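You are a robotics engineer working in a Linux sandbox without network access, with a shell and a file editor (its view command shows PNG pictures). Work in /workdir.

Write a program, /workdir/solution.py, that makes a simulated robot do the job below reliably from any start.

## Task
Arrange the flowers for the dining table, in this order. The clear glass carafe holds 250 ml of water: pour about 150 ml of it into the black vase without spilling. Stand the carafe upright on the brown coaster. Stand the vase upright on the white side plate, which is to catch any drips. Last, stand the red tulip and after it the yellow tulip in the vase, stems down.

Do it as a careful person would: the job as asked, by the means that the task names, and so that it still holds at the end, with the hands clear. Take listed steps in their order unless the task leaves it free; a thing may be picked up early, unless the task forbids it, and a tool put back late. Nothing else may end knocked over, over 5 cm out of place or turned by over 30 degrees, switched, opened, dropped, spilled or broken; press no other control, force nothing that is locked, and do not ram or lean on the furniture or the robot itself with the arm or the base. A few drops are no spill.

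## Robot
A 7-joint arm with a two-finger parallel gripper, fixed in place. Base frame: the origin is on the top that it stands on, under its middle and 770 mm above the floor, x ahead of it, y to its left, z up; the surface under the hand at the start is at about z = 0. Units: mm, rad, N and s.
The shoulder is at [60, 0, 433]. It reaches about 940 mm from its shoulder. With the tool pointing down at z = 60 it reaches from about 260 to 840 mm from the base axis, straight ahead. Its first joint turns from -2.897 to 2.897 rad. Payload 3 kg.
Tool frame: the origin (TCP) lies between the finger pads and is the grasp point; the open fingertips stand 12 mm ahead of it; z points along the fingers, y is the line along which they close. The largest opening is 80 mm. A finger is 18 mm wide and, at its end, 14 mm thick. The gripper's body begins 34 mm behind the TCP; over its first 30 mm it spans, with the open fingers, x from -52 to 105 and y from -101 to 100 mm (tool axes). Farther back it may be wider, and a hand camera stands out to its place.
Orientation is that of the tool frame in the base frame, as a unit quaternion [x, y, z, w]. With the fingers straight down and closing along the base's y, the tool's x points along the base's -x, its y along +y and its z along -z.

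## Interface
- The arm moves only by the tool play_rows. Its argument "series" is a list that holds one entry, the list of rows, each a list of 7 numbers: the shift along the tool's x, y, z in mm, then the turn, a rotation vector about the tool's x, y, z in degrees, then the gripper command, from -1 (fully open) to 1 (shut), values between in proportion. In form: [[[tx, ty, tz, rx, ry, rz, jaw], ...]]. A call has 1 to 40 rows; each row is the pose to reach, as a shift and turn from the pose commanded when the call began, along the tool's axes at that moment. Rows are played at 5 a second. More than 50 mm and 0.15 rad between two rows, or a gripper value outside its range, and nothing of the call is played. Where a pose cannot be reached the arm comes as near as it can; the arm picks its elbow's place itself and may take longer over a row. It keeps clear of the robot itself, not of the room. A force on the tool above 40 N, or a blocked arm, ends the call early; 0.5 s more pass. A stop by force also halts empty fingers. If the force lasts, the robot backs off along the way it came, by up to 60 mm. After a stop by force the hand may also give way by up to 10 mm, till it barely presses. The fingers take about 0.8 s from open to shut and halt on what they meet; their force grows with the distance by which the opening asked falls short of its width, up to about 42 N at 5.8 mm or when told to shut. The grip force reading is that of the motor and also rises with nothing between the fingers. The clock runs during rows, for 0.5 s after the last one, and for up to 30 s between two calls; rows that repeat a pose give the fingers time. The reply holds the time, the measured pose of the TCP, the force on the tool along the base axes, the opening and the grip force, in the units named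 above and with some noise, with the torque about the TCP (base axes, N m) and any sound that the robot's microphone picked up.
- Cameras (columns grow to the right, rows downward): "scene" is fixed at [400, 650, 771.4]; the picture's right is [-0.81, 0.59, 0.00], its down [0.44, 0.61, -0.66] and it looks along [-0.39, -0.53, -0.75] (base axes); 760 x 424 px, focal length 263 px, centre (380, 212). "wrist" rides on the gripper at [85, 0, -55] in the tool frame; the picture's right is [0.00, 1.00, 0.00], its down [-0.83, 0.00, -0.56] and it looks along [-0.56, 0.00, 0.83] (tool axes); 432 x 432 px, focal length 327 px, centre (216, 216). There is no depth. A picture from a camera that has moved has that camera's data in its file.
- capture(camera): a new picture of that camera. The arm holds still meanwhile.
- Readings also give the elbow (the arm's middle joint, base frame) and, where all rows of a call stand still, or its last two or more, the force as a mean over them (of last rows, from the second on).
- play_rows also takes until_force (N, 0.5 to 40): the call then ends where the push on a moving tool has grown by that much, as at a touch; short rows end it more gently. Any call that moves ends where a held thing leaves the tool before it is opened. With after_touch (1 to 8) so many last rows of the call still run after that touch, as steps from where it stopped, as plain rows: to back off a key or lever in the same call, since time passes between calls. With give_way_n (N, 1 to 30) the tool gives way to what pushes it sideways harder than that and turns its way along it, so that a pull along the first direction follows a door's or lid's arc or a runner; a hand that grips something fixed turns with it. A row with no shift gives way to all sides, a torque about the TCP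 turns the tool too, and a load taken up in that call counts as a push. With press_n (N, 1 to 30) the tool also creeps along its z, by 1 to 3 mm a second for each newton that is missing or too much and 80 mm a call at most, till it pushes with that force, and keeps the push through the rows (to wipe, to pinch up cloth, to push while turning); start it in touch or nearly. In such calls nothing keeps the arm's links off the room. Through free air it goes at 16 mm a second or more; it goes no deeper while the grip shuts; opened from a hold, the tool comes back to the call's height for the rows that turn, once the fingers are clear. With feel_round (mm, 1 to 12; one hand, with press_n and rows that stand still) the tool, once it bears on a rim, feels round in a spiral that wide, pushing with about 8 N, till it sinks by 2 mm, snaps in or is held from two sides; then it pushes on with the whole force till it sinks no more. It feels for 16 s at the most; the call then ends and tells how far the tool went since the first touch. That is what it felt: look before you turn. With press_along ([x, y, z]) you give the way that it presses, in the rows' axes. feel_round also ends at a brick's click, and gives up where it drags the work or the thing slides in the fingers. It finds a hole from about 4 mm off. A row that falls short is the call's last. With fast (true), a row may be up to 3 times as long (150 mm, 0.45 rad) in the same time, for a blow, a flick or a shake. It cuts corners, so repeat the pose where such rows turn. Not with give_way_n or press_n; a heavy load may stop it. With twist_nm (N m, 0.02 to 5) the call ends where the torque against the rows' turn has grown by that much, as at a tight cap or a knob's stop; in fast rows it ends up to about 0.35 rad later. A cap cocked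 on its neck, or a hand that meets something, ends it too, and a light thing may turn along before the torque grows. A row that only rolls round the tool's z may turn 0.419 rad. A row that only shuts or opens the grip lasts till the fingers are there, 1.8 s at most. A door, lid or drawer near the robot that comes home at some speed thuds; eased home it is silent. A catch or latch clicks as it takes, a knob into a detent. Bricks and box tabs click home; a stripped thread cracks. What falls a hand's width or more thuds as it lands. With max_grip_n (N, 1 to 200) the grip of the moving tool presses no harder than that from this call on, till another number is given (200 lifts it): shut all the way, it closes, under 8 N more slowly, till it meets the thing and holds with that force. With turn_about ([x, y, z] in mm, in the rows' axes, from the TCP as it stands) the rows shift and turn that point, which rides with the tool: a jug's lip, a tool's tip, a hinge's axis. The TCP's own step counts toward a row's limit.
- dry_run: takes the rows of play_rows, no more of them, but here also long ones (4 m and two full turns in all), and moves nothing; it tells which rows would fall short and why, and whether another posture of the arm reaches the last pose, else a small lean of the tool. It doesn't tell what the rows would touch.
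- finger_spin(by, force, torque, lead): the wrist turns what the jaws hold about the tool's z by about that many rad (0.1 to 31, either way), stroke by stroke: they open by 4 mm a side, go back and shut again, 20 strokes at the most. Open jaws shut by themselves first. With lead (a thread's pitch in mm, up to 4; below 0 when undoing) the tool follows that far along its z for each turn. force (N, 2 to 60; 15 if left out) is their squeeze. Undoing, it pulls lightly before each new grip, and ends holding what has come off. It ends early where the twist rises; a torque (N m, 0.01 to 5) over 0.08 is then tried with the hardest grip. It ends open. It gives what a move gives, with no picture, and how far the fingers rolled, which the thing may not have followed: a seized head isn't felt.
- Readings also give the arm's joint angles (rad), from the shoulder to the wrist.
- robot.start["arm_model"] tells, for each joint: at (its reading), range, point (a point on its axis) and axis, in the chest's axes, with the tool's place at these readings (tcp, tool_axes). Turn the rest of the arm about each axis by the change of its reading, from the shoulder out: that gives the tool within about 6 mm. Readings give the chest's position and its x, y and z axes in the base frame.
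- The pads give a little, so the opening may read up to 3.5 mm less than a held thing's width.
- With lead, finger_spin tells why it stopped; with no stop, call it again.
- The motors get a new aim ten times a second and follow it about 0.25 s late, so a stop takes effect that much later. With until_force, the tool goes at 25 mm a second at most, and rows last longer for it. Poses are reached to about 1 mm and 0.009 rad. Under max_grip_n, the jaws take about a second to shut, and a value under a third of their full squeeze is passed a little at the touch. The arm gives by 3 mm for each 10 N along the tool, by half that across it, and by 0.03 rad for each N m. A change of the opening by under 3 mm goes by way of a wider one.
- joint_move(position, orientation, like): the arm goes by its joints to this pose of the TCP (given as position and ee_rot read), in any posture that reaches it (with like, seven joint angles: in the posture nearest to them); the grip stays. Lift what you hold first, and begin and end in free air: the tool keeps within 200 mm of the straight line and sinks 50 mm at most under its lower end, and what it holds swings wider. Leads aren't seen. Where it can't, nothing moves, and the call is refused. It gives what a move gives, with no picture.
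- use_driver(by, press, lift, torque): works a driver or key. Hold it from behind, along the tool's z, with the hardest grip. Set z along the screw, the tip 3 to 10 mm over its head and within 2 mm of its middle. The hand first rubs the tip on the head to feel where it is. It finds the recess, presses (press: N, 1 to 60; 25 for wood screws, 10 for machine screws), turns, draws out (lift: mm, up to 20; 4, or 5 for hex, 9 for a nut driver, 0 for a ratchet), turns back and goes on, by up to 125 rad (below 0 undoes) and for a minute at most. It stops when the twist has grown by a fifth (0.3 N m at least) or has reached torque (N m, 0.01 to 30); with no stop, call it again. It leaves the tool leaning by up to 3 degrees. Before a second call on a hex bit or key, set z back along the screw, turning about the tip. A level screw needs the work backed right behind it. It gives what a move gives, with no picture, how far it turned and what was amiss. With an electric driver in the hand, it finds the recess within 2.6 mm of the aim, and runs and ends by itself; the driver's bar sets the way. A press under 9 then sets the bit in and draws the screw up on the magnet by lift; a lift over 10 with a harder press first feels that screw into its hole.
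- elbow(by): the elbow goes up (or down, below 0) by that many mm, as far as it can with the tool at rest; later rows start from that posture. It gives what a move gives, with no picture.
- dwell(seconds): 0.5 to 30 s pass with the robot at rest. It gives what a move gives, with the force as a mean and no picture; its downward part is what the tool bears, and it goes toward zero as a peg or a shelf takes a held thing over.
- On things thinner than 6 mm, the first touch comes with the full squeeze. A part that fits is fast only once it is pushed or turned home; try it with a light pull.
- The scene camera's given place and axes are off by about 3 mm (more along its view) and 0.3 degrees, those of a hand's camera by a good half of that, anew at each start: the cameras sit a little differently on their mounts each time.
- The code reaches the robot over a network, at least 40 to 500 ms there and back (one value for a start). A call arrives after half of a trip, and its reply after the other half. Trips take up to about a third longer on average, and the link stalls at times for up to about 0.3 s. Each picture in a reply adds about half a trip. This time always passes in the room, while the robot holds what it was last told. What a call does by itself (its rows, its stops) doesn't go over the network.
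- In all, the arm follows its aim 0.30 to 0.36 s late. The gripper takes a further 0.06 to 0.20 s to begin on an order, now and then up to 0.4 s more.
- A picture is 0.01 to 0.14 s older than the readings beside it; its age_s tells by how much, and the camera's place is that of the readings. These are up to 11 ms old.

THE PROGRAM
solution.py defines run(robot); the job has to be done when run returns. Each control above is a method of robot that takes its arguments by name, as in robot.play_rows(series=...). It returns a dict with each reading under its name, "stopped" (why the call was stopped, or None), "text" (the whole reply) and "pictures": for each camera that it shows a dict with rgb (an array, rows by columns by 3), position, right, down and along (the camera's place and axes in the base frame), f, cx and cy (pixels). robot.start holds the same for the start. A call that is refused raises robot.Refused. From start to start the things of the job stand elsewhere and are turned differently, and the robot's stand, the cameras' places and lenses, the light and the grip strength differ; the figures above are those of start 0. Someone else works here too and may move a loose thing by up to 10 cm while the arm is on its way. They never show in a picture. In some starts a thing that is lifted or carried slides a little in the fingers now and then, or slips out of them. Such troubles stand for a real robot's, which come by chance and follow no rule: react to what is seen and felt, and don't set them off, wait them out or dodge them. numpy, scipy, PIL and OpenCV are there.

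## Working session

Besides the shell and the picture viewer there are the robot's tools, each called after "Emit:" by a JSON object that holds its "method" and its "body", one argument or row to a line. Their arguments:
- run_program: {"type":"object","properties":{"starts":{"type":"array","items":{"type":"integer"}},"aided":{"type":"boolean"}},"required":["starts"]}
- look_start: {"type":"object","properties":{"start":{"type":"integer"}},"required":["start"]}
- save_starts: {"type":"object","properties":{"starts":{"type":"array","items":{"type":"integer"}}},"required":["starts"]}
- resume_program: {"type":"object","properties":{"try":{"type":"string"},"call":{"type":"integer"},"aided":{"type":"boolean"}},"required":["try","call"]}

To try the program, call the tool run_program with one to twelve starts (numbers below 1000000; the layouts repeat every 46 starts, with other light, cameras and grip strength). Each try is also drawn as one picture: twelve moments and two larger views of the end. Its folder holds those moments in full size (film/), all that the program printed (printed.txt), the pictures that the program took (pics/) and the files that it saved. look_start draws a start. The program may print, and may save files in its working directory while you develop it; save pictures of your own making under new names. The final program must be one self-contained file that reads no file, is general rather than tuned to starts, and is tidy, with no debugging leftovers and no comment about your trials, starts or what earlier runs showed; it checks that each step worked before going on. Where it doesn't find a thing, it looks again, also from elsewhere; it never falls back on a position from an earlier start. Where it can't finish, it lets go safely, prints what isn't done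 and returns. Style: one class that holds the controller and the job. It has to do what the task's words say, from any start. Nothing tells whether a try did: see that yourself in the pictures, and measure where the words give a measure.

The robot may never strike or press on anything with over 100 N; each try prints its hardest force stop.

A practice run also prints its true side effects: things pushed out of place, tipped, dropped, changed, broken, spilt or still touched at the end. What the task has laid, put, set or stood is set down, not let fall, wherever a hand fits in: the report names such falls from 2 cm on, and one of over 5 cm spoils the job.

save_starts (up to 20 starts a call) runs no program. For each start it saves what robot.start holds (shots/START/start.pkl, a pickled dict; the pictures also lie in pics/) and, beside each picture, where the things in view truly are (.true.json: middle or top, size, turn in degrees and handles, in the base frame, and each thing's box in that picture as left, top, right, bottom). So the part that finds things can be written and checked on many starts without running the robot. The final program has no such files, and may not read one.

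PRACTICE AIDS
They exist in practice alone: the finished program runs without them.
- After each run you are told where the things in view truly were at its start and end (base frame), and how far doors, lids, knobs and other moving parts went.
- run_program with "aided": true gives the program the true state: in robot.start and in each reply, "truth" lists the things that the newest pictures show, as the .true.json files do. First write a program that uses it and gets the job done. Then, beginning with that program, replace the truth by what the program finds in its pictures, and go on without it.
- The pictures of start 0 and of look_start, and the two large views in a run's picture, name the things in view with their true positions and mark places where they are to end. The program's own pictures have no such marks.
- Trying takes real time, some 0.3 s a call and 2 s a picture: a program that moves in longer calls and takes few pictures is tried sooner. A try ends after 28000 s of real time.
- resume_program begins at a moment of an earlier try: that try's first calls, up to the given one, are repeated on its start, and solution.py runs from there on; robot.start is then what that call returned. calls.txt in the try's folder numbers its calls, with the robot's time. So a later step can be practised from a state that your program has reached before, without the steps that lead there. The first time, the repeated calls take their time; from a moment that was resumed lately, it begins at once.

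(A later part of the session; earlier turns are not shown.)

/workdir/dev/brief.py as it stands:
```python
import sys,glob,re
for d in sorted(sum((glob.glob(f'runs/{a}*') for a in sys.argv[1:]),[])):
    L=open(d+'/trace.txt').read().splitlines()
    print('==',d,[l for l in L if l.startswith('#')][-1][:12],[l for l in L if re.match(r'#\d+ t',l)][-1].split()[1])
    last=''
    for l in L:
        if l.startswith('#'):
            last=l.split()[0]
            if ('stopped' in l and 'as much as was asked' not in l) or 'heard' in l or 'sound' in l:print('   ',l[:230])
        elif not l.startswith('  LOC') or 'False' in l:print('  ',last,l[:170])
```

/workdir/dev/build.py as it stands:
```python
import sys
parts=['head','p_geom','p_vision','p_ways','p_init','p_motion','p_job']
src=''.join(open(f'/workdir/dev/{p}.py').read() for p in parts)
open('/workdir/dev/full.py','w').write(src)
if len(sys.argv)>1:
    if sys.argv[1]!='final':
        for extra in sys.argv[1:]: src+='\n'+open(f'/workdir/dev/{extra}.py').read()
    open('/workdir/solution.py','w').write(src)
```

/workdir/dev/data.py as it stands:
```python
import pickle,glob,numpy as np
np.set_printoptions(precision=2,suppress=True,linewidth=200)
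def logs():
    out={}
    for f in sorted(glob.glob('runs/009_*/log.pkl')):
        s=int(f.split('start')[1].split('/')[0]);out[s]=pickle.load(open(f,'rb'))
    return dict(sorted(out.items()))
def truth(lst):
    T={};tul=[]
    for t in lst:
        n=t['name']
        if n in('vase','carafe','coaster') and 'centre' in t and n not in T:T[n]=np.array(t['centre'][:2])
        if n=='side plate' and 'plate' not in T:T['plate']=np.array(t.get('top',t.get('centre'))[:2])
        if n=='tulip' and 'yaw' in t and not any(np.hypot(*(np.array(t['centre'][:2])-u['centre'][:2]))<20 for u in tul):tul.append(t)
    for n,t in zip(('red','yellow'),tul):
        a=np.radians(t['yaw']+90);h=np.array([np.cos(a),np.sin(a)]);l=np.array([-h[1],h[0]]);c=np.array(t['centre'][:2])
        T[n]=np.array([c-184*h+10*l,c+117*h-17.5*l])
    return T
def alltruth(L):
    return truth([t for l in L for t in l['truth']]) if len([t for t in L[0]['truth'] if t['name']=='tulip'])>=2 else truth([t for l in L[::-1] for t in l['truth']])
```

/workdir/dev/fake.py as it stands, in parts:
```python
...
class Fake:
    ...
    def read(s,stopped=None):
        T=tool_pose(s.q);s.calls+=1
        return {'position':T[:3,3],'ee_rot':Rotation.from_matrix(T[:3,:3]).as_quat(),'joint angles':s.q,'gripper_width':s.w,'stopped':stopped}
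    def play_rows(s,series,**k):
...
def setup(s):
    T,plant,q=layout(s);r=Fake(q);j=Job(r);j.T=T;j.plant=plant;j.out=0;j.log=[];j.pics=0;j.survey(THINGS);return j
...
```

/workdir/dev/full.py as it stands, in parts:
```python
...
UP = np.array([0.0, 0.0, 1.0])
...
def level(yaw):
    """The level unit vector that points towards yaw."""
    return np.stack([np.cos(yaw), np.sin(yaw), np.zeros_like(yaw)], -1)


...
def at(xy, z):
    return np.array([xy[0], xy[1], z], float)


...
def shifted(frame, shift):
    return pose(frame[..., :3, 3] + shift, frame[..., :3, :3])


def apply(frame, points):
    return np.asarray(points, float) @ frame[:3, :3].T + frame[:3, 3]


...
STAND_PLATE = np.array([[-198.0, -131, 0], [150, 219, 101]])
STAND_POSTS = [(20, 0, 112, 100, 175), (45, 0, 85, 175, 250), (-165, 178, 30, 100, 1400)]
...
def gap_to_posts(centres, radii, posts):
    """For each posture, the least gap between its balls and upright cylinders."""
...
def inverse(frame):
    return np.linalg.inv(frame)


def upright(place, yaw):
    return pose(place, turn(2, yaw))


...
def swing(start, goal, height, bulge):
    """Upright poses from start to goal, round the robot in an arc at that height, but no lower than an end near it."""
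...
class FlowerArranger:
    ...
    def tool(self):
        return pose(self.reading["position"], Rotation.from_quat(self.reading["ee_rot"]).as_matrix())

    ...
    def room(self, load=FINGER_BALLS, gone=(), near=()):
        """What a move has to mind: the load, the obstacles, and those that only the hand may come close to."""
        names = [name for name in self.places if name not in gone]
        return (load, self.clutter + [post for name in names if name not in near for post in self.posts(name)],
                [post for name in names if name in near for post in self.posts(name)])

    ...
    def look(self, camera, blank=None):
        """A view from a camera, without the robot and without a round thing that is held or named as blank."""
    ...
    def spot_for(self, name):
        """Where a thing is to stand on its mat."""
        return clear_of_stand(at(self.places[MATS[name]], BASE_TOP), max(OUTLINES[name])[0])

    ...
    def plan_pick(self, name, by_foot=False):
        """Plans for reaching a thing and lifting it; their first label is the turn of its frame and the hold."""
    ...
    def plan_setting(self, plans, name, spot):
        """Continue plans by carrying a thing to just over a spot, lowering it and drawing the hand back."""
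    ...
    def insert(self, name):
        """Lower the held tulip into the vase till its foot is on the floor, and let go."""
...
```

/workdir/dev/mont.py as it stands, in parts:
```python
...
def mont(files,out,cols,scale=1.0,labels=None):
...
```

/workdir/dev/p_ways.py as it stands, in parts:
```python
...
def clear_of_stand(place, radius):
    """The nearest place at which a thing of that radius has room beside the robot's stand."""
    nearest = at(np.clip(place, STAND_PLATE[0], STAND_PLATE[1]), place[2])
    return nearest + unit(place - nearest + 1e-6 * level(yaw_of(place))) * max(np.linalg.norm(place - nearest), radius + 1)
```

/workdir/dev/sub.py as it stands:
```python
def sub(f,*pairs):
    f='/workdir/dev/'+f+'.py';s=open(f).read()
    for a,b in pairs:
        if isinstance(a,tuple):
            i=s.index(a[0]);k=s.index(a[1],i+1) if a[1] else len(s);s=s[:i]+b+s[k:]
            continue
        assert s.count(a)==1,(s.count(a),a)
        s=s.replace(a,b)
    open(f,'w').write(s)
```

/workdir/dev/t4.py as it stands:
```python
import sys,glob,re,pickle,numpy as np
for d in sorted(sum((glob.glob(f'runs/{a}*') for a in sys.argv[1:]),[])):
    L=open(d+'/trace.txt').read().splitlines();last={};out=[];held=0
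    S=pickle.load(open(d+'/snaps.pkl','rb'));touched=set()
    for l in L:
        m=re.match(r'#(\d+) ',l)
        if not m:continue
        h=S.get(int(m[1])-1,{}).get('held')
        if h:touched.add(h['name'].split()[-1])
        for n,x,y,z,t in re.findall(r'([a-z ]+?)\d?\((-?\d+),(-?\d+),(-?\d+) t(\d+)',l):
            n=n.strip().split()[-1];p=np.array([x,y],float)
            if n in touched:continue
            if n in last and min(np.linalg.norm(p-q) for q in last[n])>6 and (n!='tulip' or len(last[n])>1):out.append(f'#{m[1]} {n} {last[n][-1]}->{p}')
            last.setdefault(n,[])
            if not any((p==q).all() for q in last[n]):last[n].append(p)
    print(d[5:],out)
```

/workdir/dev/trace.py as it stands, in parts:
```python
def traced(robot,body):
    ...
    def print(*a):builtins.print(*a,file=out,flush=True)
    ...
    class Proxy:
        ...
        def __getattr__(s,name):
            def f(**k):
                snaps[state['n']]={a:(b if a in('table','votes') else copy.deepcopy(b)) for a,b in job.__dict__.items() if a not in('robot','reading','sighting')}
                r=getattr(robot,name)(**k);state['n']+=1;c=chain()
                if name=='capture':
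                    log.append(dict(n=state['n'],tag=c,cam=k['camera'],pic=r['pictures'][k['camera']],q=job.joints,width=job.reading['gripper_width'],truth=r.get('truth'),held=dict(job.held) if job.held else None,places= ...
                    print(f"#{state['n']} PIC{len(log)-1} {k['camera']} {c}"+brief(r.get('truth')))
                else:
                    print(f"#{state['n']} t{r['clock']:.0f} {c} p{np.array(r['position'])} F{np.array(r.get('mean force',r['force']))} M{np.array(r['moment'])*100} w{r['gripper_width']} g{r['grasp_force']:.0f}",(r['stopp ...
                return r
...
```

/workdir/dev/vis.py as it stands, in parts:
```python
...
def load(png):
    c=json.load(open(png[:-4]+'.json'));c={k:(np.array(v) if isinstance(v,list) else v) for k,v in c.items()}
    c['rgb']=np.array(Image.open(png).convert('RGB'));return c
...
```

```bash
cd /workdir && python3 - <<'EOF'
import sys;sys.path.insert(0,'dev')
from fake import *
j=setup(8);j.places['carafe']=at(j.places['coaster'],6)
plans=j.plan_pick('vase');print(len(plans))
res=[]
spot=j.spot_for('vase');print(spot)
import full
for h in (16,48,90):
  for b in (0,-35,-70,-105,-140):
    full.carries=lambda n:[(h,b,0)]
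    f=j.plan_setting(plans,'vase',spot)
    print(h,b,len(f),f[0].cost if f else None)
# geometry of the load alone
start=upright(j.places['vase']+16*UP,0);goal=upright(spot+25*UP,0)
for b in (0,-70,-140):
    w=swing(start,goal,16,b)[:,:3,3]
    d=np.linalg.norm((w-j.places['carafe'])[:,:2],axis=1).min()-49-68
    o=np.maximum(np.maximum(STAND_PLATE[0]-w,w-STAND_PLATE[1]),0)[:,:2]
    print(b,d.round(),(np.linalg.norm(o,axis=1).min()-68).round())
EOF
```

```text
120
[ 50. 306.   6.]
16 0 0 None
16 -35 0 None
16 -70 0 None
16 -105 0 None
16 -140 0 None
48 0 0 None
48 -35 0 None
48 -70 0 None
48 -105 0 None
48 -140 0 None
90 0 0 None
90 -35 0 None
90 -70 0 None
90 -105 24 0.8392737474387456
90 -140 0 None
0 -61.0 19.0
-70 -9.0 10.0
-140 23.0 -53.0
```

Emit:
{"method": "run_program", "body": {
  "starts": [12,25,26,27,28,29],
  "aided": true
}}

```text
start 12: the program crashed; ended at 463 s after 238 calls; force stops 0; side effects: none; picture: runs/020_start12/film.png
truly, at the start (base frame, mm): carafe middle [648.0, 101.0, 125.0], turned 160.0 degrees; vase middle [348.0, 255.0, 100.0], turned -110.0 degrees; coaster middle [493.0, 509.0, 3.0], turned 49.0 degrees; tulip middle [298.0, -170.0, 8.0], turned -135.0 degrees; vase top [348.0, 255.0, 8.0], turned -110.0 degrees; tulip middle [219.0, -248.0, 9.0], turned -135.0 degrees
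truly, at the end (base frame, mm): carafe middle [496.0, 503.0, 131.0], turned -169.0 degrees; vase middle [56.0, 303.0, 106.0], turned -104.0 degrees; coaster middle [492.0, 510.0, 3.0], turned 49.0 degrees; tulip middle [64.0, 282.0, 183.0], turned -138.0 degrees; tulip middle [51.0, 275.0, 193.0], turned -147.0 degrees
poured 143 ml
all done
Traceback (most recent call last):
  File "solution.py", line 1419, in run
    def run(robot):traced(robot,lambda job:job.run())
                   ~~~~~~^^^^^^^^^^^^^^^^^^^^^^^^^^^^
  File "solution.py", line 1418, in traced
    pickle.dump(snaps,open('snaps.pkl','wb'))
    ~~~~~~~~~~~^^^^^^^^^^^^^^^^^^^^^^^^^^^^^^
AttributeError: Can't get local object 'traced.<locals>.set_opening'

start 25: the program crashed; ended at 446 s after 212 calls; force stops 0; side effects: none; picture: runs/020_start25/film.png
truly, at the start (base frame, mm): carafe middle [246.0, 262.0, 125.0], turned 89.0 degrees; vase middle [403.0, 27.0, 100.0], turned -172.0 degrees; coaster middle [298.0, -276.0, 3.0], turned 91.0 degrees; side plate top [646.0, -135.0, 6.0], turned -89.0 degrees; tulip middle [410.0, 312.0, 8.0], turned 45.0 degrees; vase top [403.0, 27.0, 8.0], turned -172.0 degrees; tulip middle [488.0, 390.0, 9.0], turned 45.0 degrees
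truly, at the end (base frame, mm): carafe middle [297.0, -281.0, 131.0], turned -35.0 degrees; vase middle [646.0, -136.0, 106.0], turned -174.0 degrees; coaster middle [297.0, -277.0, 3.0], turned 91.0 degrees; side plate top [646.0, -135.0, 6.0], turned -89.0 degrees; tulip middle [664.0, -122.0, 183.0], turned 85.0 degrees; vase top [646.0, -136.0, 14.0], turned -174.0 degrees; tulip middle [650.0, -114.0, 186.0], turned 155.0 degrees
poured 146 ml
all done
Traceback (most recent call last):
  File "solution.py", line 1419, in run
    def run(robot):traced(robot,lambda job:job.run())
                   ~~~~~~^^^^^^^^^^^^^^^^^^^^^^^^^^^^
  File "solution.py", line 1418, in traced
    pickle.dump(snaps,open('snaps.pkl','wb'))
    ~~~~~~~~~~~^^^^^^^^^^^^^^^^^^^^^^^^^^^^^^
AttributeError: Can't get local object 'traced.<locals>.set_opening'

start 26: the program crashed; ended at 457 s after 203 calls; force stops 0; side effects: none; picture: runs/020_start26/film.png
truly, at the start (base frame, mm): carafe middle [594.0, -17.0, 125.0], turned 121.0 degrees; vase middle [388.0, -83.0, 100.0], turned -45.0 degrees; coaster middle [532.0, 279.0, 3.0], turned 134.0 degrees; side plate top [253.0, 201.0, 6.0], turned 74.0 degrees; tulip middle [404.0, -276.0, 8.0], turned -135.0 degrees; tulip middle [326.0, -355.0, 9.0], turned -135.0 degrees
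truly, at the end (base frame, mm): carafe middle [528.0, 282.0, 131.0], turned 168.0 degrees; vase middle [252.0, 198.0, 106.0], turned 87.0 degrees; coaster middle [533.0, 279.0, 3.0], turned 134.0 degrees; tulip middle [270.0, 182.0, 183.0], turned -26.0 degrees; tulip middle [248.0, 172.0, 186.0], turned -74.0 degrees
poured 154 ml
all done
Traceback (most recent call last):
  File "solution.py", line 1419, in run
    def run(robot):traced(robot,lambda job:job.run())
                   ~~~~~~^^^^^^^^^^^^^^^^^^^^^^^^^^^^
  File "solution.py", line 1418, in traced
    pickle.dump(snaps,open('snaps.pkl','wb'))
    ~~~~~~~~~~~^^^^^^^^^^^^^^^^^^^^^^^^^^^^^^
AttributeError: Can't get local object 'traced.<locals>.set_opening'

start 27: the program crashed; ended at 434 s after 218 calls; force stops 0; side effects: none; picture: runs/020_start27/film.png
truly, at the start (base frame, mm): carafe middle [605.0, -3.0, 125.0], turned 61.0 degrees; vase middle [292.0, -285.0, 100.0], turned -130.0 degrees; coaster middle [342.0, 75.0, 3.0], turned 143.0 degrees; side plate top [16.0, -293.0, 6.0], turned -171.0 degrees; tulip middle [531.0, -510.0, 8.0], turned -90.0 degrees; tulip middle [531.0, -621.0, 9.0], turned -90.0 degrees
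truly, at the end (base frame, mm): carafe middle [345.0, 77.0, 131.0], turned 136.0 degrees; vase middle [15.0, -293.0, 106.0], turned 141.0 degrees; coaster middle [342.0, 74.0, 3.0], turned 143.0 degrees; tulip middle [8.0, -273.0, 183.0], turned 153.0 degrees; tulip middle [-14.0, -299.0, 194.0], turned 133.0 degrees
poured 147 ml
all done
Traceback (most recent call last):
  File "solution.py", line 1419, in run
    def run(robot):traced(robot,lambda job:job.run())
                   ~~~~~~^^^^^^^^^^^^^^^^^^^^^^^^^^^^
  File "solution.py", line 1418, in traced
    pickle.dump(snaps,open('snaps.pkl','wb'))
    ~~~~~~~~~~~^^^^^^^^^^^^^^^^^^^^^^^^^^^^^^
AttributeError: Can't get local object 'traced.<locals>.set_opening'

start 28: the program crashed; ended at 448 s after 228 calls; force stops 0; side effects: none; picture: runs/020_start28/film.png
truly, at the start (base frame, mm): carafe middle [667.0, 88.0, 125.0], turned 166.0 degrees; vase middle [354.0, -234.0, 100.0], turned 176.0 degrees; coaster middle [338.0, 119.0, 3.0], turned 118.0 degrees; side plate top [99.0, -305.0, 6.0], turned -38.0 degrees; tulip middle [581.0, -460.0, 8.0], turned -90.0 degrees; tulip middle [581.0, -571.0, 9.0], turned -90.0 degrees
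truly, at the end (base frame, mm): carafe middle [336.0, 116.0, 131.0], turned -101.0 degrees; vase middle [98.0, -302.0, 106.0], turned 175.0 degrees; coaster middle [339.0, 120.0, 3.0], turned 118.0 degrees; side plate top [99.0, -305.0, 6.0], turned -38.0 degrees; tulip middle [75.0, -296.0, 182.0], turned -172.0 degrees; vase top [98.0, -302.0, 14.0], turned 175.0 degrees; tulip middle [94.0, -274.0, 195.0], turned 96.0 degrees
poured 151 ml
all done
Traceback (most recent call last):
  File "solution.py", line 1419, in run
    def run(robot):traced(robot,lambda job:job.run())
                   ~~~~~~^^^^^^^^^^^^^^^^^^^^^^^^^^^^
  File "solution.py", line 1418, in traced
    pickle.dump(snaps,open('snaps.pkl','wb'))
    ~~~~~~~~~~~^^^^^^^^^^^^^^^^^^^^^^^^^^^^^^
AttributeError: Can't get local object 'traced.<locals>.set_opening'

start 29: the program crashed; ended at 452 s after 222 calls; force stops 0; side effects: none; picture: runs/020_start29/film.png
truly, at the start (base frame, mm): carafe middle [641.0, 327.0, 125.0], turned 24.0 degrees; vase middle [520.0, 106.0, 100.0], turned 88.0 degrees; coaster middle [133.0, 284.0, 3.0], turned 58.0 degrees; side plate top [335.0, -126.0, 6.0], turned 119.0 degrees; tulip middle [736.0, 86.0, 8.0], turned -45.0 degrees; tulip middle [814.0, 8.0, 9.0], turned -45.0 degrees
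truly, at the end (base frame, mm): carafe middle [133.0, 280.0, 131.0], turned 79.0 degrees; vase middle [334.0, -126.0, 106.0], turned 8.0 degrees; coaster middle [133.0, 284.0, 3.0], turned 58.0 degrees; side plate top [335.0, -126.0, 6.0], turned 119.0 degrees; tulip middle [318.0, -143.0, 183.0], turned -93.0 degrees; vase top [334.0, -126.0, 14.0], turned 8.0 degrees; tulip middle [307.0, -119.0, 195.0], turned 156.0 degrees
poured 157 ml
all done
Traceback (most recent call last):
  File "solution.py", line 1419, in run
    def run(robot):traced(robot,lambda job:job.run())
                   ~~~~~~^^^^^^^^^^^^^^^^^^^^^^^^^^^^
  File "solution.py", line 1418, in traced
    pickle.dump(snaps,open('snaps.pkl','wb'))
    ~~~~~~~~~~~^^^^^^^^^^^^^^^^^^^^^^^^^^^^^^
AttributeError: Can't get local object 'traced.<locals>.set_opening'
```

```bash
cd /workdir && sed -i "s/if a not in('robot','reading','sighting')/if a not in('robot','reading','sighting','settle','set_opening')/" dev/trace.py && python3 dev/build.py trace && python3 dev/brief.py 020 | cut -c1-220 | head -50; grep -n "move_to_mat\|stand_at" runs/020_start12/trace.txt | grep -v "weigh\|PIC" | cut -c1-190 | tail -14
```

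```text
== runs/020_start12 #238 PIC44 s t463
   #89 poured 143 ml
   #128   LOC coaster [443.8 500.9   0. ] 0 v0.00 False
   #171   LOC plate [-63.1 271.3   0. ] 0 v0.00 False
   #238 all done
== runs/020_start25 #212 PIC43 s t445
   #76 poured 146 ml
   #107   LOC coaster [ 209.5 -276.2    0. ] 0 v0.00 False
   #156   LOC plate [ 544.8 -176.3    0. ] 0 v0.00 False
   #212 all done
== runs/020_start26 #203 PIC43 s t456
   #72 poured 154 ml
   #94   LOC coaster [462.4 256.9   0. ] 0 v0.00 False
   #143   LOC plate [284.  230.7   0. ] 0 v0.05 False
   #203 all done
== runs/020_start27 #218 PIC52 w t434
   #70 poured 147 ml
   #94   LOC coaster [250.4  61.5   0. ] 0 v0.00 False
   #137   LOC plate [ -13.1 -323.9    0. ] 0 v0.01 False
   #218 all done
== runs/020_start28 #228 PIC50 s t448
   #79 poured 151 ml
   #101   LOC carafe [267.  133.9   6. ] 0 v0.00 False
   #104   LOC coaster [237.6 187.9   0. ] 0 v0.00 False
   #149   LOC plate [  47.6 -301.7    0. ] 0 v0.00 False
   #228 all done
== runs/020_start29 #222 PIC49 s t451
   #69 poured 157 ml
   #92   LOC coaster [ 17.1 238.1   0. ] 0 v0.00 False
   #140   LOC plate [ 210.5 -139.5    0. ] 0 v0.00 False
   #222 all done
108:#91 t224 stand_at/carry/play p[491.9 508.  255.3] F[-0.3  0.5 -5.8] M[-6. -7.  1.] w54.7 g23   carafe(487,515,183 t4)
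132:#115 t251 stand_at/lower/play p[494.1 507.4 211.6] F[-0.5 -0.2 -6.4] M[0. 3. 2.] w54.7 g22   carafe(493,507,139 t3)
133:#116 t253 stand_at/lower/play p[494.7 506.6 205.4] F[-0.3  0.4 -3.3] M[5. 5. 2.] w54.7 g22 stopped in row 7: the force on the tool changed by as much as was asked; the commanded pose now
135:#118 t256 stand_at/set_down/play p[494.8 506.7 205.3] F[-0.7 -1.  -1.8] M[14. -2. -3.] w54.7 g23   carafe(494,507,132 t3)
137:#120 t258 stand_at/set_down/play p[494.8 506.5 205.1] F[ 0.  -1.  -0.3] M[ 8. -5. -4.] w54.7 g22  
164:#141 t291 move_to_mat/pick_up/play p[349.8 289.5 192.6] F[-0.2  0.3 -9.7] M[28.  0. -2.] w8.6 g23   vase(350,253,114 t1)
173:#149 t310 stand_at/carry/play p[ 56.3 339.3 206.5] F[  0.9   0.1 -10.3] M[31. -4. -5.] w8.6 g23   vase(57,302,128 t1)
184:#158 t320 stand_at/lower/play p[ 56.2 341.  192.9] F[ 1.3 -0.4 -9.9] M[35. -1.  4.] w8.6 g23   vase(56,305,114 t2)
185:#159 t322 stand_at/lower/play p[ 56.7 340.8 186.5] F[-0.1 -0.3 -8.9] M[31. -2.  0.] w8.6 g24 stopped in row 7: the force on the tool changed by as much as was asked; the commanded pose n
187:#161 t325 stand_at/set_down/play p[ 56.7 340.5 185.1] F[-0.3  1.1 -6.3] M[23. -3. -1.] w8.5 g23   vase(56,303,106 t1)
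189:#163 t328 stand_at/set_down/play p[ 56.6 341.4 184.2] F[-0.1 -1.1 -0.2] M[15.  2. -2.] w8.0 g23   vase(56,303,106 t0) side plate(56,304,10 t0)
```

View /workdir/runs/020_start12/film.png

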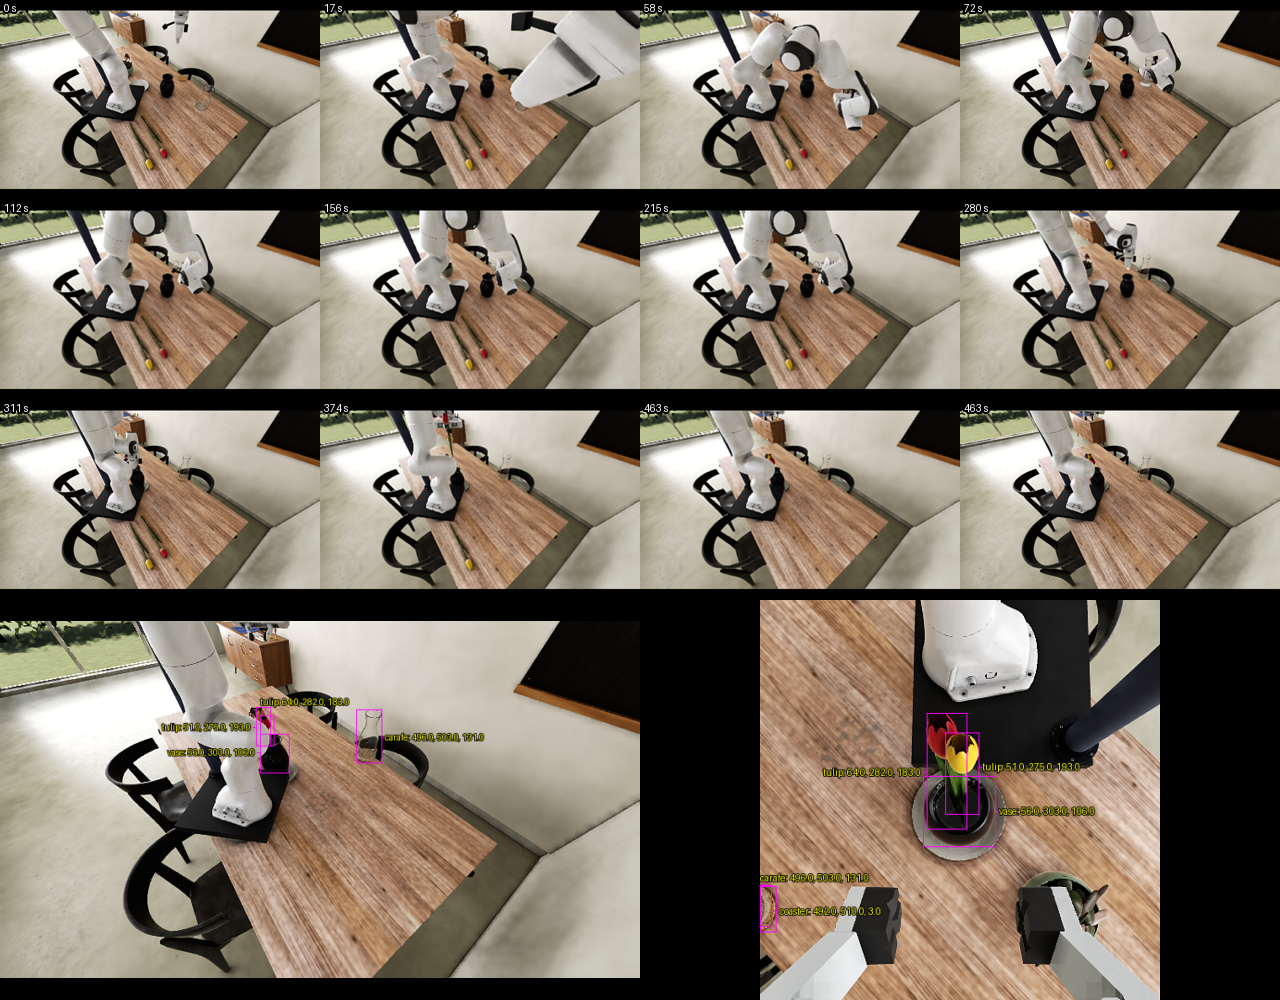

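```bash
cd /workdir && cat > dev/t8.py <<'EOF'
import sys,glob,re,pickle;sys.path.insert(0,'dev')
from full import *;from mont import mont
ims=[];labs=[]
for d in sorted(sum((glob.glob(f'runs/{a}*') for a in sys.argv[1:]),[])):
    L=pickle.load(open(d+'/log.pkl','rb'));ref=None
    for i,l in enumerate(L):
        if l['cam']!='wrist':continue
        if l['tag'].endswith('set_opening'):ref=l
        if l['tag'].endswith('settle') and l['held']:
            h=l['held']['hold'];F=l['tool']@inverse(h)
            c=[np.array(t['centre']) for t in l['truth'] if t['name']=='tulip'];c=[x for x in c if x[2]>330]
            loc=apply(inverse(F),c[0]) if c else np.zeros(3)
            c0=[apply(h@inverse(ref['tool']),t['centre']) for t in ref['truth'] if t['name']=='tulip'];c0=min(c0,key=lambda x:abs(x[1]))
            print(d[5:],i,l['held']['name'][:3],'rise %.2f'%np.arcsin(h[2,2]),'before',c0.round(0),'after',loc.round(0))
            ims+=[ref['pic']['rgb'],l['pic']['rgb']];labs+=[d[9:],f'{loc[0]:.0f}']
mont(ims,'dev/m.png',6,0.5,labs)
EOF
python3 dev/t8.py 020
```

```text
020_start12 32 red rise 0.05 before [  2.   6. 182.] after [ 17.   3. 178.]
020_start12 41 yel rise 0.05 before [  1.   5. 188.] after [  8.   5. 186.]
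020_start25 32 red rise 0.05 before [  3.   5. 185.] after [  3.   6. 185.]
020_start25 40 yel rise 0.05 before [  2.   6. 185.] after [  2.   6. 186.]
020_start26 32 red rise 0.05 before [  4.   7. 183.] after [  3.   6. 183.]
020_start26 40 yel rise 0.05 before [  2.   5. 184.] after [  3.   6. 183.]
020_start27 32 red rise 0.25 before [  6.   6. 183.] after [  6.   6. 182.]
020_start27 47 yel rise 0.05 before [  3.   6. 183.] after [  9.   5. 183.]
020_start28 33 red rise 0.25 before [  5.   5. 179.] after [  7.   6. 180.]
020_start28 47 yel rise 0.05 before [  2.   5. 180.] after [  7.   5. 181.]
020_start29 32 red rise 0.05 before [  3.   7. 184.] after [ 11.   6. 181.]
020_start29 46 yel rise 0.05 before [  2.   5. 183.] after [  8.   6. 184.]
```

View /workdir/dev/m.png

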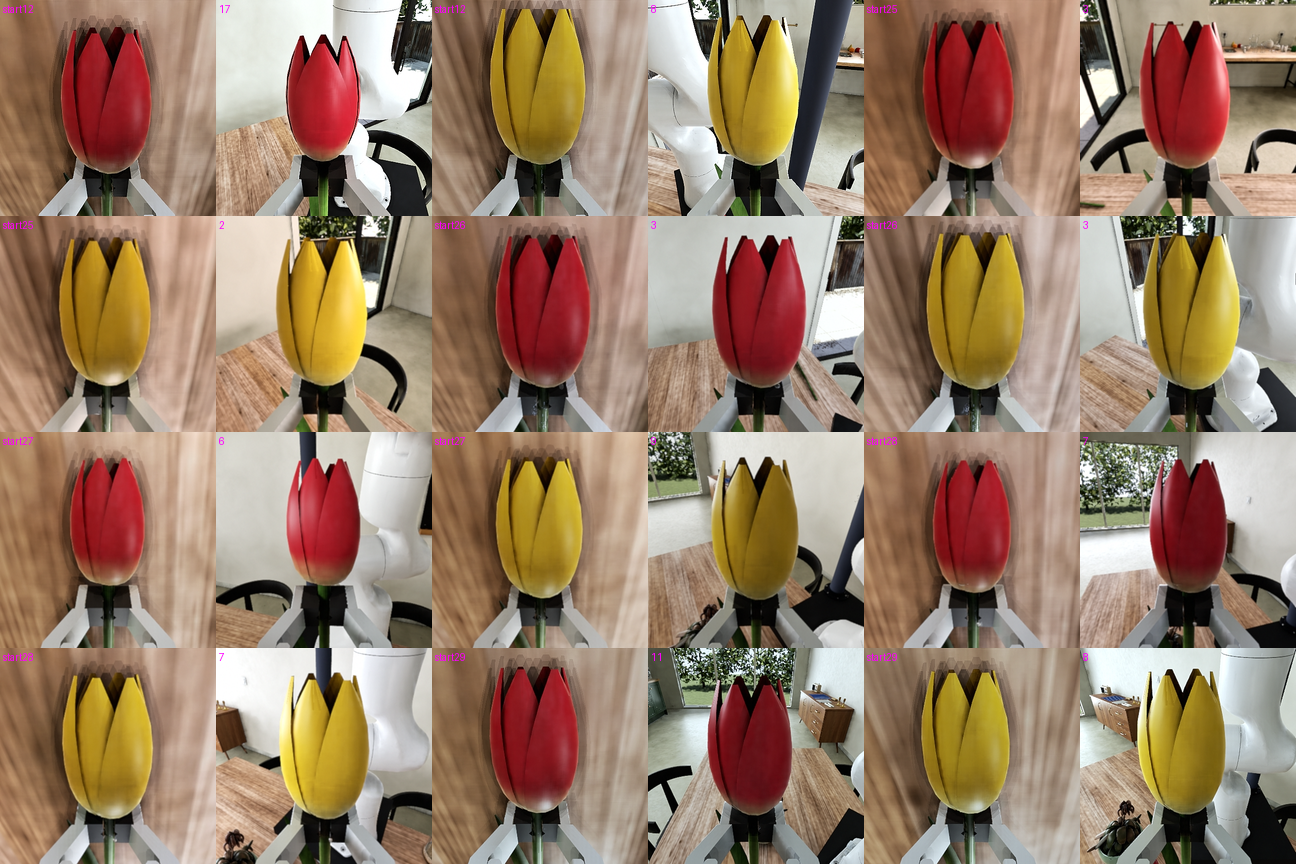

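```bash
cd /workdir && for r in 017_start13 017_start24; do echo == $r; n=$(grep -n "slipped out" runs/$r/trace.txt | head -1 | cut -d: -f1); sed -n "$((n-7)),$((n))p" runs/$r/trace.txt | cut -c1-250; done; grep -c "slipped\|slid" runs/0{14,16,17,20}*/trace.txt | grep -v ":0"
```

```text
== 017_start13
#175 t393 pick_up/reach_in/play p[ 418.8 -472.1   14.8] F[0.1 0.4 0.1] M[ 0. -2.  0.] w25.1  
#176 t395 pick_tulip/pick_up/set_opening p[ 418.8 -472.1   14.8] F[ 0.1 -0.1  0.4] M[0. 0. 2.] w6.2   tulip2(359,-392,9 t88)
#177 t397 pick_tulip/pick_up/play p[ 419.4 -472.2   40.4] F[ 1.5 -0.8 -0.2] M[-2. -2.  1.] w6.2   tulip2(359,-392,34 t88)
#178 t399 insert/go_to_best/travel p[ 648.  -202.1  218.6] F[0.8 0.1 0.3] M[-1. -1.  0.] w6.2   tulip2(610,-109,220 t93)
#179 t402 insert/go_to_best/travel p[611.7 156.3 407.2] F[-0.3  0.9  1.5] M[-12.  -4.   4.] w0.2 the held thing left the tool; the commanded pose is now the measured one heard: thud  tulip2(628,-20,13 t88)
#180 t403 check_grip/withdraw/set_opening p[613.  152.6 406.6] F[-0.2  0.  -0.1] M[-1.  1.  1.] w40.0  
#181 t406 check_grip/withdraw/play p[624.2 157.6 504.3] F[ 0.2  0.4 -0.1] M[-3. -1. -1.] w40.0  
trying to stand the yellow tulip in the vase: the yellow tulip slipped out of the fingers
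== 017_start24
#192 t444 pick_up/reach_in/play p[637.2 -34.8  17.1] F[-0.1  0.4 -0.3] M[ 0. -4.  1.] w25.0  
#193 t446 pick_tulip/pick_up/set_opening p[637.2 -34.7  17.1] F[ 0.1 -0.1  0.1] M[4. 0. 0.] w5.6   tulip2(531,-20,9 t88)
#194 t448 pick_tulip/pick_up/play p[636.  -35.3  41.4] F[-0.3 -0.6  0.2] M[ 1. -1. -1.] w5.6   tulip2(530,-20,33 t88)
#195 t450 insert/go_to_best/travel p[632.3 208.1 185.6] F[ 0.7 -0.2  0.1] M[ 1.  1. -1.] w5.6   tulip2(530,240,185 t93)
#196 t453 insert/go_to_best/travel p[464.4 418.4 348. ] F[ 0.3 -0.2 -1. ] M[ 3. -1. -3.] w0.1 the held thing left the tool; the commanded pose is now the measured one heard: thud, thud  tulip2(507,354,9 t88)
#197 t455 check_grip/withdraw/set_opening p[464.6 418.2 348. ] F[ 0.3  0.1 -0.1] M[-1. -4. -1.] w40.1  
#198 t458 check_grip/withdraw/play p[467.5 425.5 447.1] F[ 0.  -0.2  0.4] M[-2. -2.  1.] w40.1  
trying to stand the yellow tulip in the vase: the yellow tulip slipped out of the fingers
runs/014_start15/trace.txt:1
runs/016_start12/trace.txt:1
runs/017_start12/trace.txt:3
runs/017_start13/trace.txt:1
runs/017_start22/trace.txt:1
runs/017_start24/trace.txt:1
```

```bash
cd /workdir && cat dev/t3.py dev/t5.py; python3 dev/t3.py 020 2>&1 | cut -c1-200 | tail; python3 dev/t4.py 020 2>&1 | cut -c1-200 | tail; python3 dev/t5.py 014 016 017 020 2>&1 | cut -c1-200 | tail -30
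```

```text
import sys,glob,re,numpy as np
for d in sorted(sum((glob.glob(f'runs/{a}*') for a in sys.argv[1:]),[])):
    L=open(d+'/trace.txt').read().splitlines();out=[];grp=[];w0=None
    for l in L:
        m=re.match(r'#(\d+) t\d+ (\S+) p\[(.*?)\] F\[(.*?)\] M\[(.*?)\] w([\d.]+)',l)
        if not m:continue
        if m[2].endswith('pick_up/set_opening'):w0=float(m[6])
        if 'balance/weigh' in m[2]:
            grp.append([float(x) for x in (m[4]+' '+m[5]+' '+m[6]).split()]);tag=m[2].split('/')[0][:4];t=re.findall(r'(?:vase|carafe)\(\S+,(\d+) t(\d+)',l)
            if len(grp)==1:t0=t
        elif grp:
            g=np.mean(grp,0);out.append(f"{tag} {-g[2]:.1f}N r{10*np.hypot(g[3],g[4])/-g[2]:.0f} dw{g[6]-w0:+.1f}");grp=[]
    print(d[5:],' | '.join(out))
import sys,glob,re,pickle;sys.path.insert(0,'dev')
from full import *
def view_of(l):
    return make_view(l['pic'],l['q'],l['width'],load_of(l['held']['name'],l['held']['hold']) if l['held'] and l['held']['name'] not in TULIPS else ())
for d in sorted(sum((glob.glob(f'runs/{a}*') for a in sys.argv[1:]),[])):
    L=pickle.load(open(d+'/log.pkl','rb'));out=[]
    for i,l in enumerate(L):
        if l['cam']!='scene' or not l['held']:continue
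        n=l['held']['name'];t='vase' if 'pour' in l['tag'] or n in TULIPS else {'carafe':'coaster','vase':'plate'}[n]
        if 'pick_tulip' in l['tag']:continue
        here=evidence([view_of(l)],t,grid(l['places'][t],8,4),8)
        out.append(f"{t[0]}{i}:{here.max():.2f}")
    T=open(d+'/trace.txt').read()
    print(d[5:],' '.join(out),[z for z in re.findall(r'stand_on/lower/play p\[.*? ([\d.]+) *\] F.*stopped',T)])
Traceback (most recent call last):
  File "/workdir/dev/t3.py", line 12, in <module>
    g=np.mean(grp,0);out.append(f"{tag} {-g[2]:.1f}N r{10*np.hypot(g[3],g[4])/-g[2]:.0f} dw{g[6]-w0:+.1f}");grp=[]
                                                                                            ~~~~^~~
TypeError: unsupported operand type(s) for -: 'float' and 'NoneType'
Traceback (most recent call last):
  File "/workdir/dev/t4.py", line 4, in <module>
    S=pickle.load(open(d+'/snaps.pkl','rb'));touched=set()
EOFError: Ran out of input
014_start11 v13:0.71 v14:0.71 v15:0.71 c16:0.98 c17:1.01 p23:0.75 p24:0.75 v29:0.66 v40:0.49 ['204.', '199.9']
014_start14 v13:0.55 v14:0.64 v15:0.63 c16:0.84 c17:0.00 p23:0.63 p24:0.52 v29:0.55 v35:0.49 ['204.1', '193.7']
014_start15 v13:0.71 v14:0.69 v15:0.69 c16:1.22 c17:1.27 p23:0.75 p28:0.75 p29:0.00 v34:0.49 v45:0.40 ['204.', '195.2']
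014_start5 v13:0.69 v14:0.71 v15:0.00 c16:0.00 c17:0.00 p23:0.75 p24:0.33 v29:0.50 v35:0.46 ['206.2', '193.5']
014_start6 v13:0.72 v14:0.00 v15:0.00 c16:0.00 c17:0.27 p23:0.00 p24:0.67 v29:0.52 v35:0.45 ['202.6', '193.8']
014_start9 v13:0.65 v14:0.65 v15:0.66 c16:0.88 c17:0.00 p23:0.75 p24:0.00 v29:0.00 v35:0.48 ['204.4', '193.']
016_start12 v13:0.51 v14:0.52 v15:0.56 c16:0.00 c17:0.00 p22:0.73 p23:0.00 p29:0.00 p30:0.00 v36:0.00 v43:0.00 []
016_start13 v13:0.58 v14:0.60 v15:0.63 c16:0.99 c17:-0.12 c24:1.17 c25:1.06 p32:0.75 p33:0.74 v39:0.57 v45:0.50 []
016_start16 v13:0.68 v14:0.72 v15:0.75 c16:0.00 c17:0.00 p24:0.00 p25:0.00 v31:0.51 v42:0.54 []
016_start17 v13:0.59 v14:0.59 v15:0.58 c16:1.08 c17:0.00 p24:0.75 p25:0.00 v31:0.48 v37:0.38 []
016_start18 v13:0.51 v14:0.75 v15:0.00 c16:0.00 c17:0.00 p24:0.00 p25:0.75 v31:0.45 v42:0.49 []
016_start19 v13:0.55 v14:0.52 v15:0.45 c16:1.19 c17:0.00 p24:0.75 p25:0.00 v31:0.58 v37:0.52 []
016_start20 v13:0.66 v14:0.62 v15:0.61 c16:0.00 c17:0.70 p24:0.69 p25:0.22 v31:0.58 v37:0.51 []
016_start21 v13:0.57 v14:0.56 v15:0.56 c16:0.78 c17:0.00 p24:0.75 p25:0.00 v31:0.00 v38:0.00 []
017_start12 v13:0.51 c14:0.00 c15:0.87 v22:0.52 c23:0.00 c24:0.77 v31:0.51 v32:0.51 v33:0.55 c34:0.00 c35:0.76 p46:0.74 []
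017_start13 v13:0.58 v14:0.60 v15:0.62 c16:0.97 c17:1.00 p24:0.75 p25:0.74 v31:0.51 v51:0.48 []
017_start15 v13:0.71 v14:0.70 v15:0.70 c16:1.22 c17:1.26 p24:0.75 p25:0.00 v31:0.50 v42:0.47 []
017_start22 v13:0.56 c14:1.03 c15:0.00 v22:0.60 v23:0.58 v24:0.61 c25:1.06 c26:0.87 p33:0.74 p34:0.28 v40:0.42 v41:0.43 v42:0.42 v43:0.42 v49:0.40 []
017_start23 v13:0.00 v14:0.00 v15:0.00 c16:0.91 c17:0.00 p24:0.00 p25:0.48 v31:0.59 v42:0.59 []
017_start24 v13:0.54 v14:0.55 v15:0.55 c16:0.95 c17:0.00 p24:0.75 p25:0.00 v31:0.00 v52:0.00 []
020_start12 v13:0.54 v14:0.55 v15:0.57 c16:0.00 c17:0.77 p24:0.74 p25:0.00 v33:0.00 v42:0.00 []
020_start25 v13:0.45 v14:0.53 v15:0.46 c16:0.70 c17:0.64 p24:0.73 p25:0.20 v33:0.49 v41:0.39 []
020_start26 v13:0.63 v14:0.62 v15:0.62 c16:0.99 c17:1.00 p24:0.00 p25:0.00 v33:0.48 v41:0.39 []
020_start27 v13:0.64 v14:0.62 v15:0.63 c16:0.76 c17:0.76 p24:0.75 p25:0.00 v33:0.00 v48:0.00 []
020_start28 v13:0.72 v14:0.71 v15:0.72 c16:0.84 c17:0.84 p25:0.75 p26:0.00 v34:0.57 v48:0.48 []
020_start29 v13:0.60 v14:0.63 v15:0.64 c16:0.73 c17:0.00 p24:0.62 p25:0.00 v33:0.60 v47:0.60 []
```

```bash
cd /workdir && sed -i "s|if m\[2\].endswith('pick_up/set_opening')|if 'pick_up/set_opening' in m[2]|" dev/t3.py && python3 dev/t3.py 020 2>&1 | cut -c1-200; grep -h "^poured" runs/020*/trace.txt | tr '\n' ' '; python3 dev/t3.py 014 016 017 | cut -c1-170;  grep  "^poured" runs/01[467]*/trace.txt | cut -c6-16,27- | tr '\n' ' '; cat dev/t4.py
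```

```text
020_start12 pick 7.5N r6 dw-1.1 | pick 7.6N r1 dw-1.1 | pour 7.5N r2 dw-1.1 | pour 7.7N r5 dw-1.1 | stan 6.1N r8 dw-1.7 | stan 6.2N r8 dw-1.7 | stan 6.2N r0 dw-1.7 | pick 9.4N r35 dw-0.4 | stan 9.3N r
020_start25 pick 7.7N r9 dw-1.3 | pick 7.6N r2 dw-1.3 | pour 7.4N r1 dw-1.3 | stan 6.1N r8 dw-1.7 | stan 6.2N r3 dw-1.7 | pick 9.4N r40 dw-0.6 | pick 9.5N r38 dw-0.6 | stan 9.5N r40 dw-0.6
020_start26 pick 7.6N r3 dw-0.7 | pour 7.4N r4 dw-0.7 | stan 6.0N r1 dw-0.5 | pick 9.7N r34 dw-2.5 | pick 9.7N r36 dw-2.5 | stan 9.6N r37 dw-2.7
020_start27 pick 7.6N r2 dw+0.0 | pour 7.6N r2 dw+0.0 | stan 6.2N r2 dw-0.1 | pick 9.5N r37 dw+0.0 | stan 9.6N r37 dw-0.3
020_start28 pick 7.6N r1 dw-0.1 | pour 7.5N r2 dw-0.9 | pour 7.5N r3 dw-0.9 | stan 6.1N r4 dw-1.2 | pick 9.4N r35 dw-0.5 | stan 9.4N r34 dw-0.4
020_start29 pick 7.5N r2 dw-0.2 | pour 7.6N r3 dw-0.2 | stan 6.1N r1 dw-0.5 | pick 9.7N r39 dw-0.9 | stan 9.5N r40 dw-0.9 | stan 9.5N r39 dw-0.9
poured 143 ml poured 146 ml poured 154 ml poured 147 ml poured 151 ml poured 157 ml 014_start11 pick 7.5N r2 dw-0.9 | pour 7.6N r3 dw-1.1 | stan 6.1N r3 dw-0.9 | pick 9.5N r29 dw+1.0 | stan 9.5N r29 dw+0.6
014_start14 pick 7.6N r4 dw+0.0 | pour 7.5N r3 dw+0.0 | stan 6.1N r7 dw-0.1 | pick 9.5N r42 dw-0.5 | stan 9.5N r42 dw-0.5
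014_start15 pick 7.5N r3 dw-0.0 | pour 7.5N r3 dw-0.2 | stan 6.0N r5 dw-0.9 | pick 6.0N r21 dw-1.5 | pick 9.6N r39 dw+0.0 | stan 9.5N r38 dw-0.1
014_start5 pick 7.6N r5 dw-1.1 | pour 7.5N r3 dw-1.1 | stan 6.0N r10 dw-2.0 | pick 9.5N r43 dw-0.2 | stan 9.4N r39 dw-0.2
014_start6 pick 7.5N r2 dw+0.0 | pour 7.5N r4 dw+0.2 | stan 6.2N r5 dw-0.1 | pick 9.5N r41 dw-0.2 | stan 9.6N r42 dw-0.2
014_start9 pick 7.5N r1 dw+0.0 | pour 7.6N r2 dw-1.0 | stan 6.0N r5 dw-1.0 | pick 9.4N r39 dw+0.0 | stan 9.6N r39 dw+0.0
016_start12 pick 7.6N r5 dw-1.3 | pour 7.5N r6 dw+14.1 | stan -3.8N r-10 dw+11.0 | pick 9.5N r35 dw+0.3 | stan 9.3N r36 dw+1.0 | pick 9.3N r42 dw+0.3 | stan 9.4N r39 dw+0
016_start13 pick 7.6N r3 dw+0.0 | pour 7.6N r10 dw+13.9 | stan 6.2N r35 dw+11.9 | pick 6.1N r7 dw+0.0 | stan 6.1N r4 dw-0.2 | pick 9.4N r42 dw-0.0 | stan 9.3N r41 dw+0.1
016_start16 pick 7.6N r6 dw-1.3 | pour 7.6N r1 dw-1.3 | stan 6.2N r1 dw-1.3 | pick 9.4N r42 dw-0.1 | stan 9.3N r43 dw-0.1
016_start17 pick 7.5N r1 dw+0.0 | pour 7.6N r2 dw+0.0 | stan 6.1N r8 dw-0.5 | pick 9.5N r44 dw-0.3 | stan 9.4N r45 dw-0.3
016_start18 pick 7.6N r5 dw-1.2 | pour 7.4N r3 dw-1.2 | stan 6.1N r2 dw-1.3 | pick 9.5N r35 dw+0.5 | stan 9.5N r36 dw+0.9
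016_start19 pick 7.5N r2 dw+0.0 | pour 7.7N r2 dw+0.0 | stan 6.1N r1 dw-0.1 | pick 9.4N r40 dw-0.0 | stan 9.3N r40 dw-0.1
016_start20 pick 7.6N r0 dw-0.0 | pour 7.5N r1 dw-0.0 | stan 6.2N r3 dw-0.4 | pick 9.5N r40 dw-0.0 | stan 9.2N r39 dw-0.0
016_start21 pick 7.7N r3 dw+0.1 | pour 7.5N r3 dw+0.1 | stan 6.1N r4 dw-0.4 | pick 9.5N r43 dw-0.2 | stan 9.5N r43 dw-0.2
017_start12 pick 7.6N r4 dw-1.0 | stan 7.7N r1 dw+11.6 | pick 7.7N r4 dw-0.9 | pick 7.6N r3 dw-0.9 | stan 7.5N r7 dw+16.1 | stan 7.6N r2 dw+16.1 | pick 7.5N r5 dw-0.3 | p
017_start13 pick 7.6N r3 dw+0.1 | pour 7.6N r2 dw+0.1 | stan 6.2N r3 dw+0.0 | pick 9.4N r40 dw+0.0 | stan 9.5N r40 dw+0.0
017_start15 pick 7.5N r3 dw+0.0 | pour 7.6N r1 dw-0.7 | stan 6.2N r2 dw-1.0 | stan 6.2N r3 dw-1.0 | pick 9.4N r40 dw+0.0 | stan 9.4N r39 dw-0.6
017_start22 pick 7.6N r2 dw+0.0 | stan 7.7N r6 dw+9.0 | stan 7.6N r3 dw+9.0 | pick 7.5N r3 dw+0.0 | pour 7.6N r2 dw-1.1 | pour 7.6N r4 dw-1.2 | stan 6.2N r5 dw-1.4 | pick
017_start23 pick 7.5N r3 dw-0.0 | pour 7.7N r2 dw-0.0 | stan 6.2N r1 dw-0.1 | pick 9.3N r37 dw-0.3 | pick 9.3N r43 dw-0.3 | stan 9.3N r40 dw-0.3
017_start24 pick 7.6N r2 dw-0.0 | pour 7.5N r2 dw-0.7 | pour 7.5N r4 dw-0.7 | stan 6.1N r1 dw-0.7 | pick 9.4N r42 dw+0.0 | stan 9.6N r37 dw+0.0 | stan 9.5N r40 dw+0.0
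014_start11:poured 150 ml 014_start14:poured 148 ml 014_start15:poured 145 ml 014_start5/poured 143 ml 014_start6/poured 155 ml 014_start9/poured 145 ml 016_start12:poured 135 ml 016_start13:poured 135 ml 016_start16:poured 147 ml 016_start17:poured 145 ml 016_start18:poured 156 ml 016_start19:poured 154 ml 016_start20:poured 141 ml 016_start21:poured 143 ml 017_start12:poured 143 ml 017_start13:poured 141 ml 017_start15:poured 139 ml 017_start22:poured 138 ml 017_start23:poured 151 ml 017_start24:poured 146 ml import sys,glob,re,pickle,numpy as np
for d in sorted(sum((glob.glob(f'runs/{a}*') for a in sys.argv[1:]),[])):
    L=open(d+'/trace.txt').read().splitlines();last={};out=[];held=0
    S=pickle.load(open(d+'/snaps.pkl','rb'));touched=set()
    for l in L:
        m=re.match(r'#(\d+) ',l)
        if not m:continue
        h=S.get(int(m[1])-1,{}).get('held')
        if h:touched.add(h['name'].split()[-1])
        for n,x,y,z,t in re.findall(r'([a-z ]+?)\d?\((-?\d+),(-?\d+),(-?\d+) t(\d+)',l):
            n=n.strip().split()[-1];p=np.array([x,y],float)
            if n in touched:continue
            if n in last and min(np.linalg.norm(p-q) for q in last[n])>6 and (n!='tulip' or len(last[n])>1):out.append(f'#{m[1]} {n} {last[n][-1]}->{p}')
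            last.setdefault(n,[])
            if not any((p==q).all() for q in last[n]):last[n].append(p)
    print(d[5:],out)
```

```bash
cd /workdir/dev && cat > /tmp/ed.py <<'EOF'
from sub import sub
sub('p_job',("""            if not self.watch():
                return plans[0]""","""            if not self.watch([self.look("scene"), self.look("wrist")]):
                return plans[0]"""))
sub('trace',(("    pu,se=job.balance","    try:body(job)"),""),
("if a not in('robot','reading','sighting','settle','set_opening')","if a not in('robot','reading') and not callable(b)"))
EOF
python3 -c "import sys;sys.path.insert(0,'.');exec(open('/tmp/ed.py').read())"
cp x.py x_pinch.py
cat > x.py <<'EOF'
def body(j):
    rng=np.random.default_rng(int(abs(j.joints).sum()*1e4)%9999);done=set()
    def once(k):
        new=k not in done;done.add(k);return new
    def nudge(name,lo=50,hi=100):
        for _ in range(50):
            d=rng.uniform(lo,hi)*level(rng.uniform(0,6.28));p=j.places[name]+d
            posts=j.room(gone=[name])[1]+STAND_POSTS
            if gap_to_posts((p+5*UP)[None,None],np.array([{'plate':100,'vase':68}.get(name,50)]),posts)[0]>15 and np.linalg.norm(clear_of_stand(p,90)-p)<1:
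                j.places[name]=p;print('INJECT',name,d.round());return
    pu,pl,call,ins,ps=j.pick_up,j.play,j.call,j.insert,j.watch
    def pick_up(name,*a,**k):
        if once('move'+name):nudge(name)
        return pu(name,*a,**k)
    def watch(*a):
        r=ps(*a)
        if not a and j.held and sys._getframe(2 if False else 1).f_code.co_name=='carry':
            if j.held['name']=='carafe' and j.poured>100 and once('coaster'):nudge('coaster')
            if j.held['name']=='vase' and 'v1' in done and once('plate'):nudge('plate',40,80)
        return r
    def fumble(w):
        j.robot.play_rows(series=[[[0,0,0,0,0,0,1-w/40]]*3]);j.robot.play_rows(series=[[[0,0,0,0,0,0,1.0]]*4])
    def play(frames,step=28.,step_angle=.1,touch=None):
        if j.held and j.held['name']=='vase' and touch==3.5 and once('v1'):
            k=max(1,int(len(frames)*rng.uniform(.3,.85)));pl(frames[:k],step,step_angle,touch)
            print('INJECT vase fumble at',np.linalg.norm(((j.tool@inverse(j.held['hold']))[:3,3]-j.places['plate'])[:2]).round());fumble(14)
            return pl(frames[k:],step,step_angle,touch)
        return pl(frames,step,step_angle,touch)
    def call2(control,**k):
        if control=='joint_move' and j.held and j.held['name']=='yellow tulip' and not once('y0') and once('y1'):
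            print('INJECT drop');fumble(20)
        return call(control,**k)
    def insert(name):
        if name=='red tulip' and once('r'):
            d=rng.uniform(35,55)*level(rng.uniform(0,6.28));print('INJECT hold',d.round());j.held['hold']=shifted(j.held['hold'],d)
        return ins(name)
    j.pick_up,j.play,j.call,j.insert,j.watch=pick_up,play,call2,insert,watch
    j.run()
import sys
def run(robot):traced(robot,body)
EOF
cd .. && python3 dev/build.py trace x
```

```text
(no output)
```

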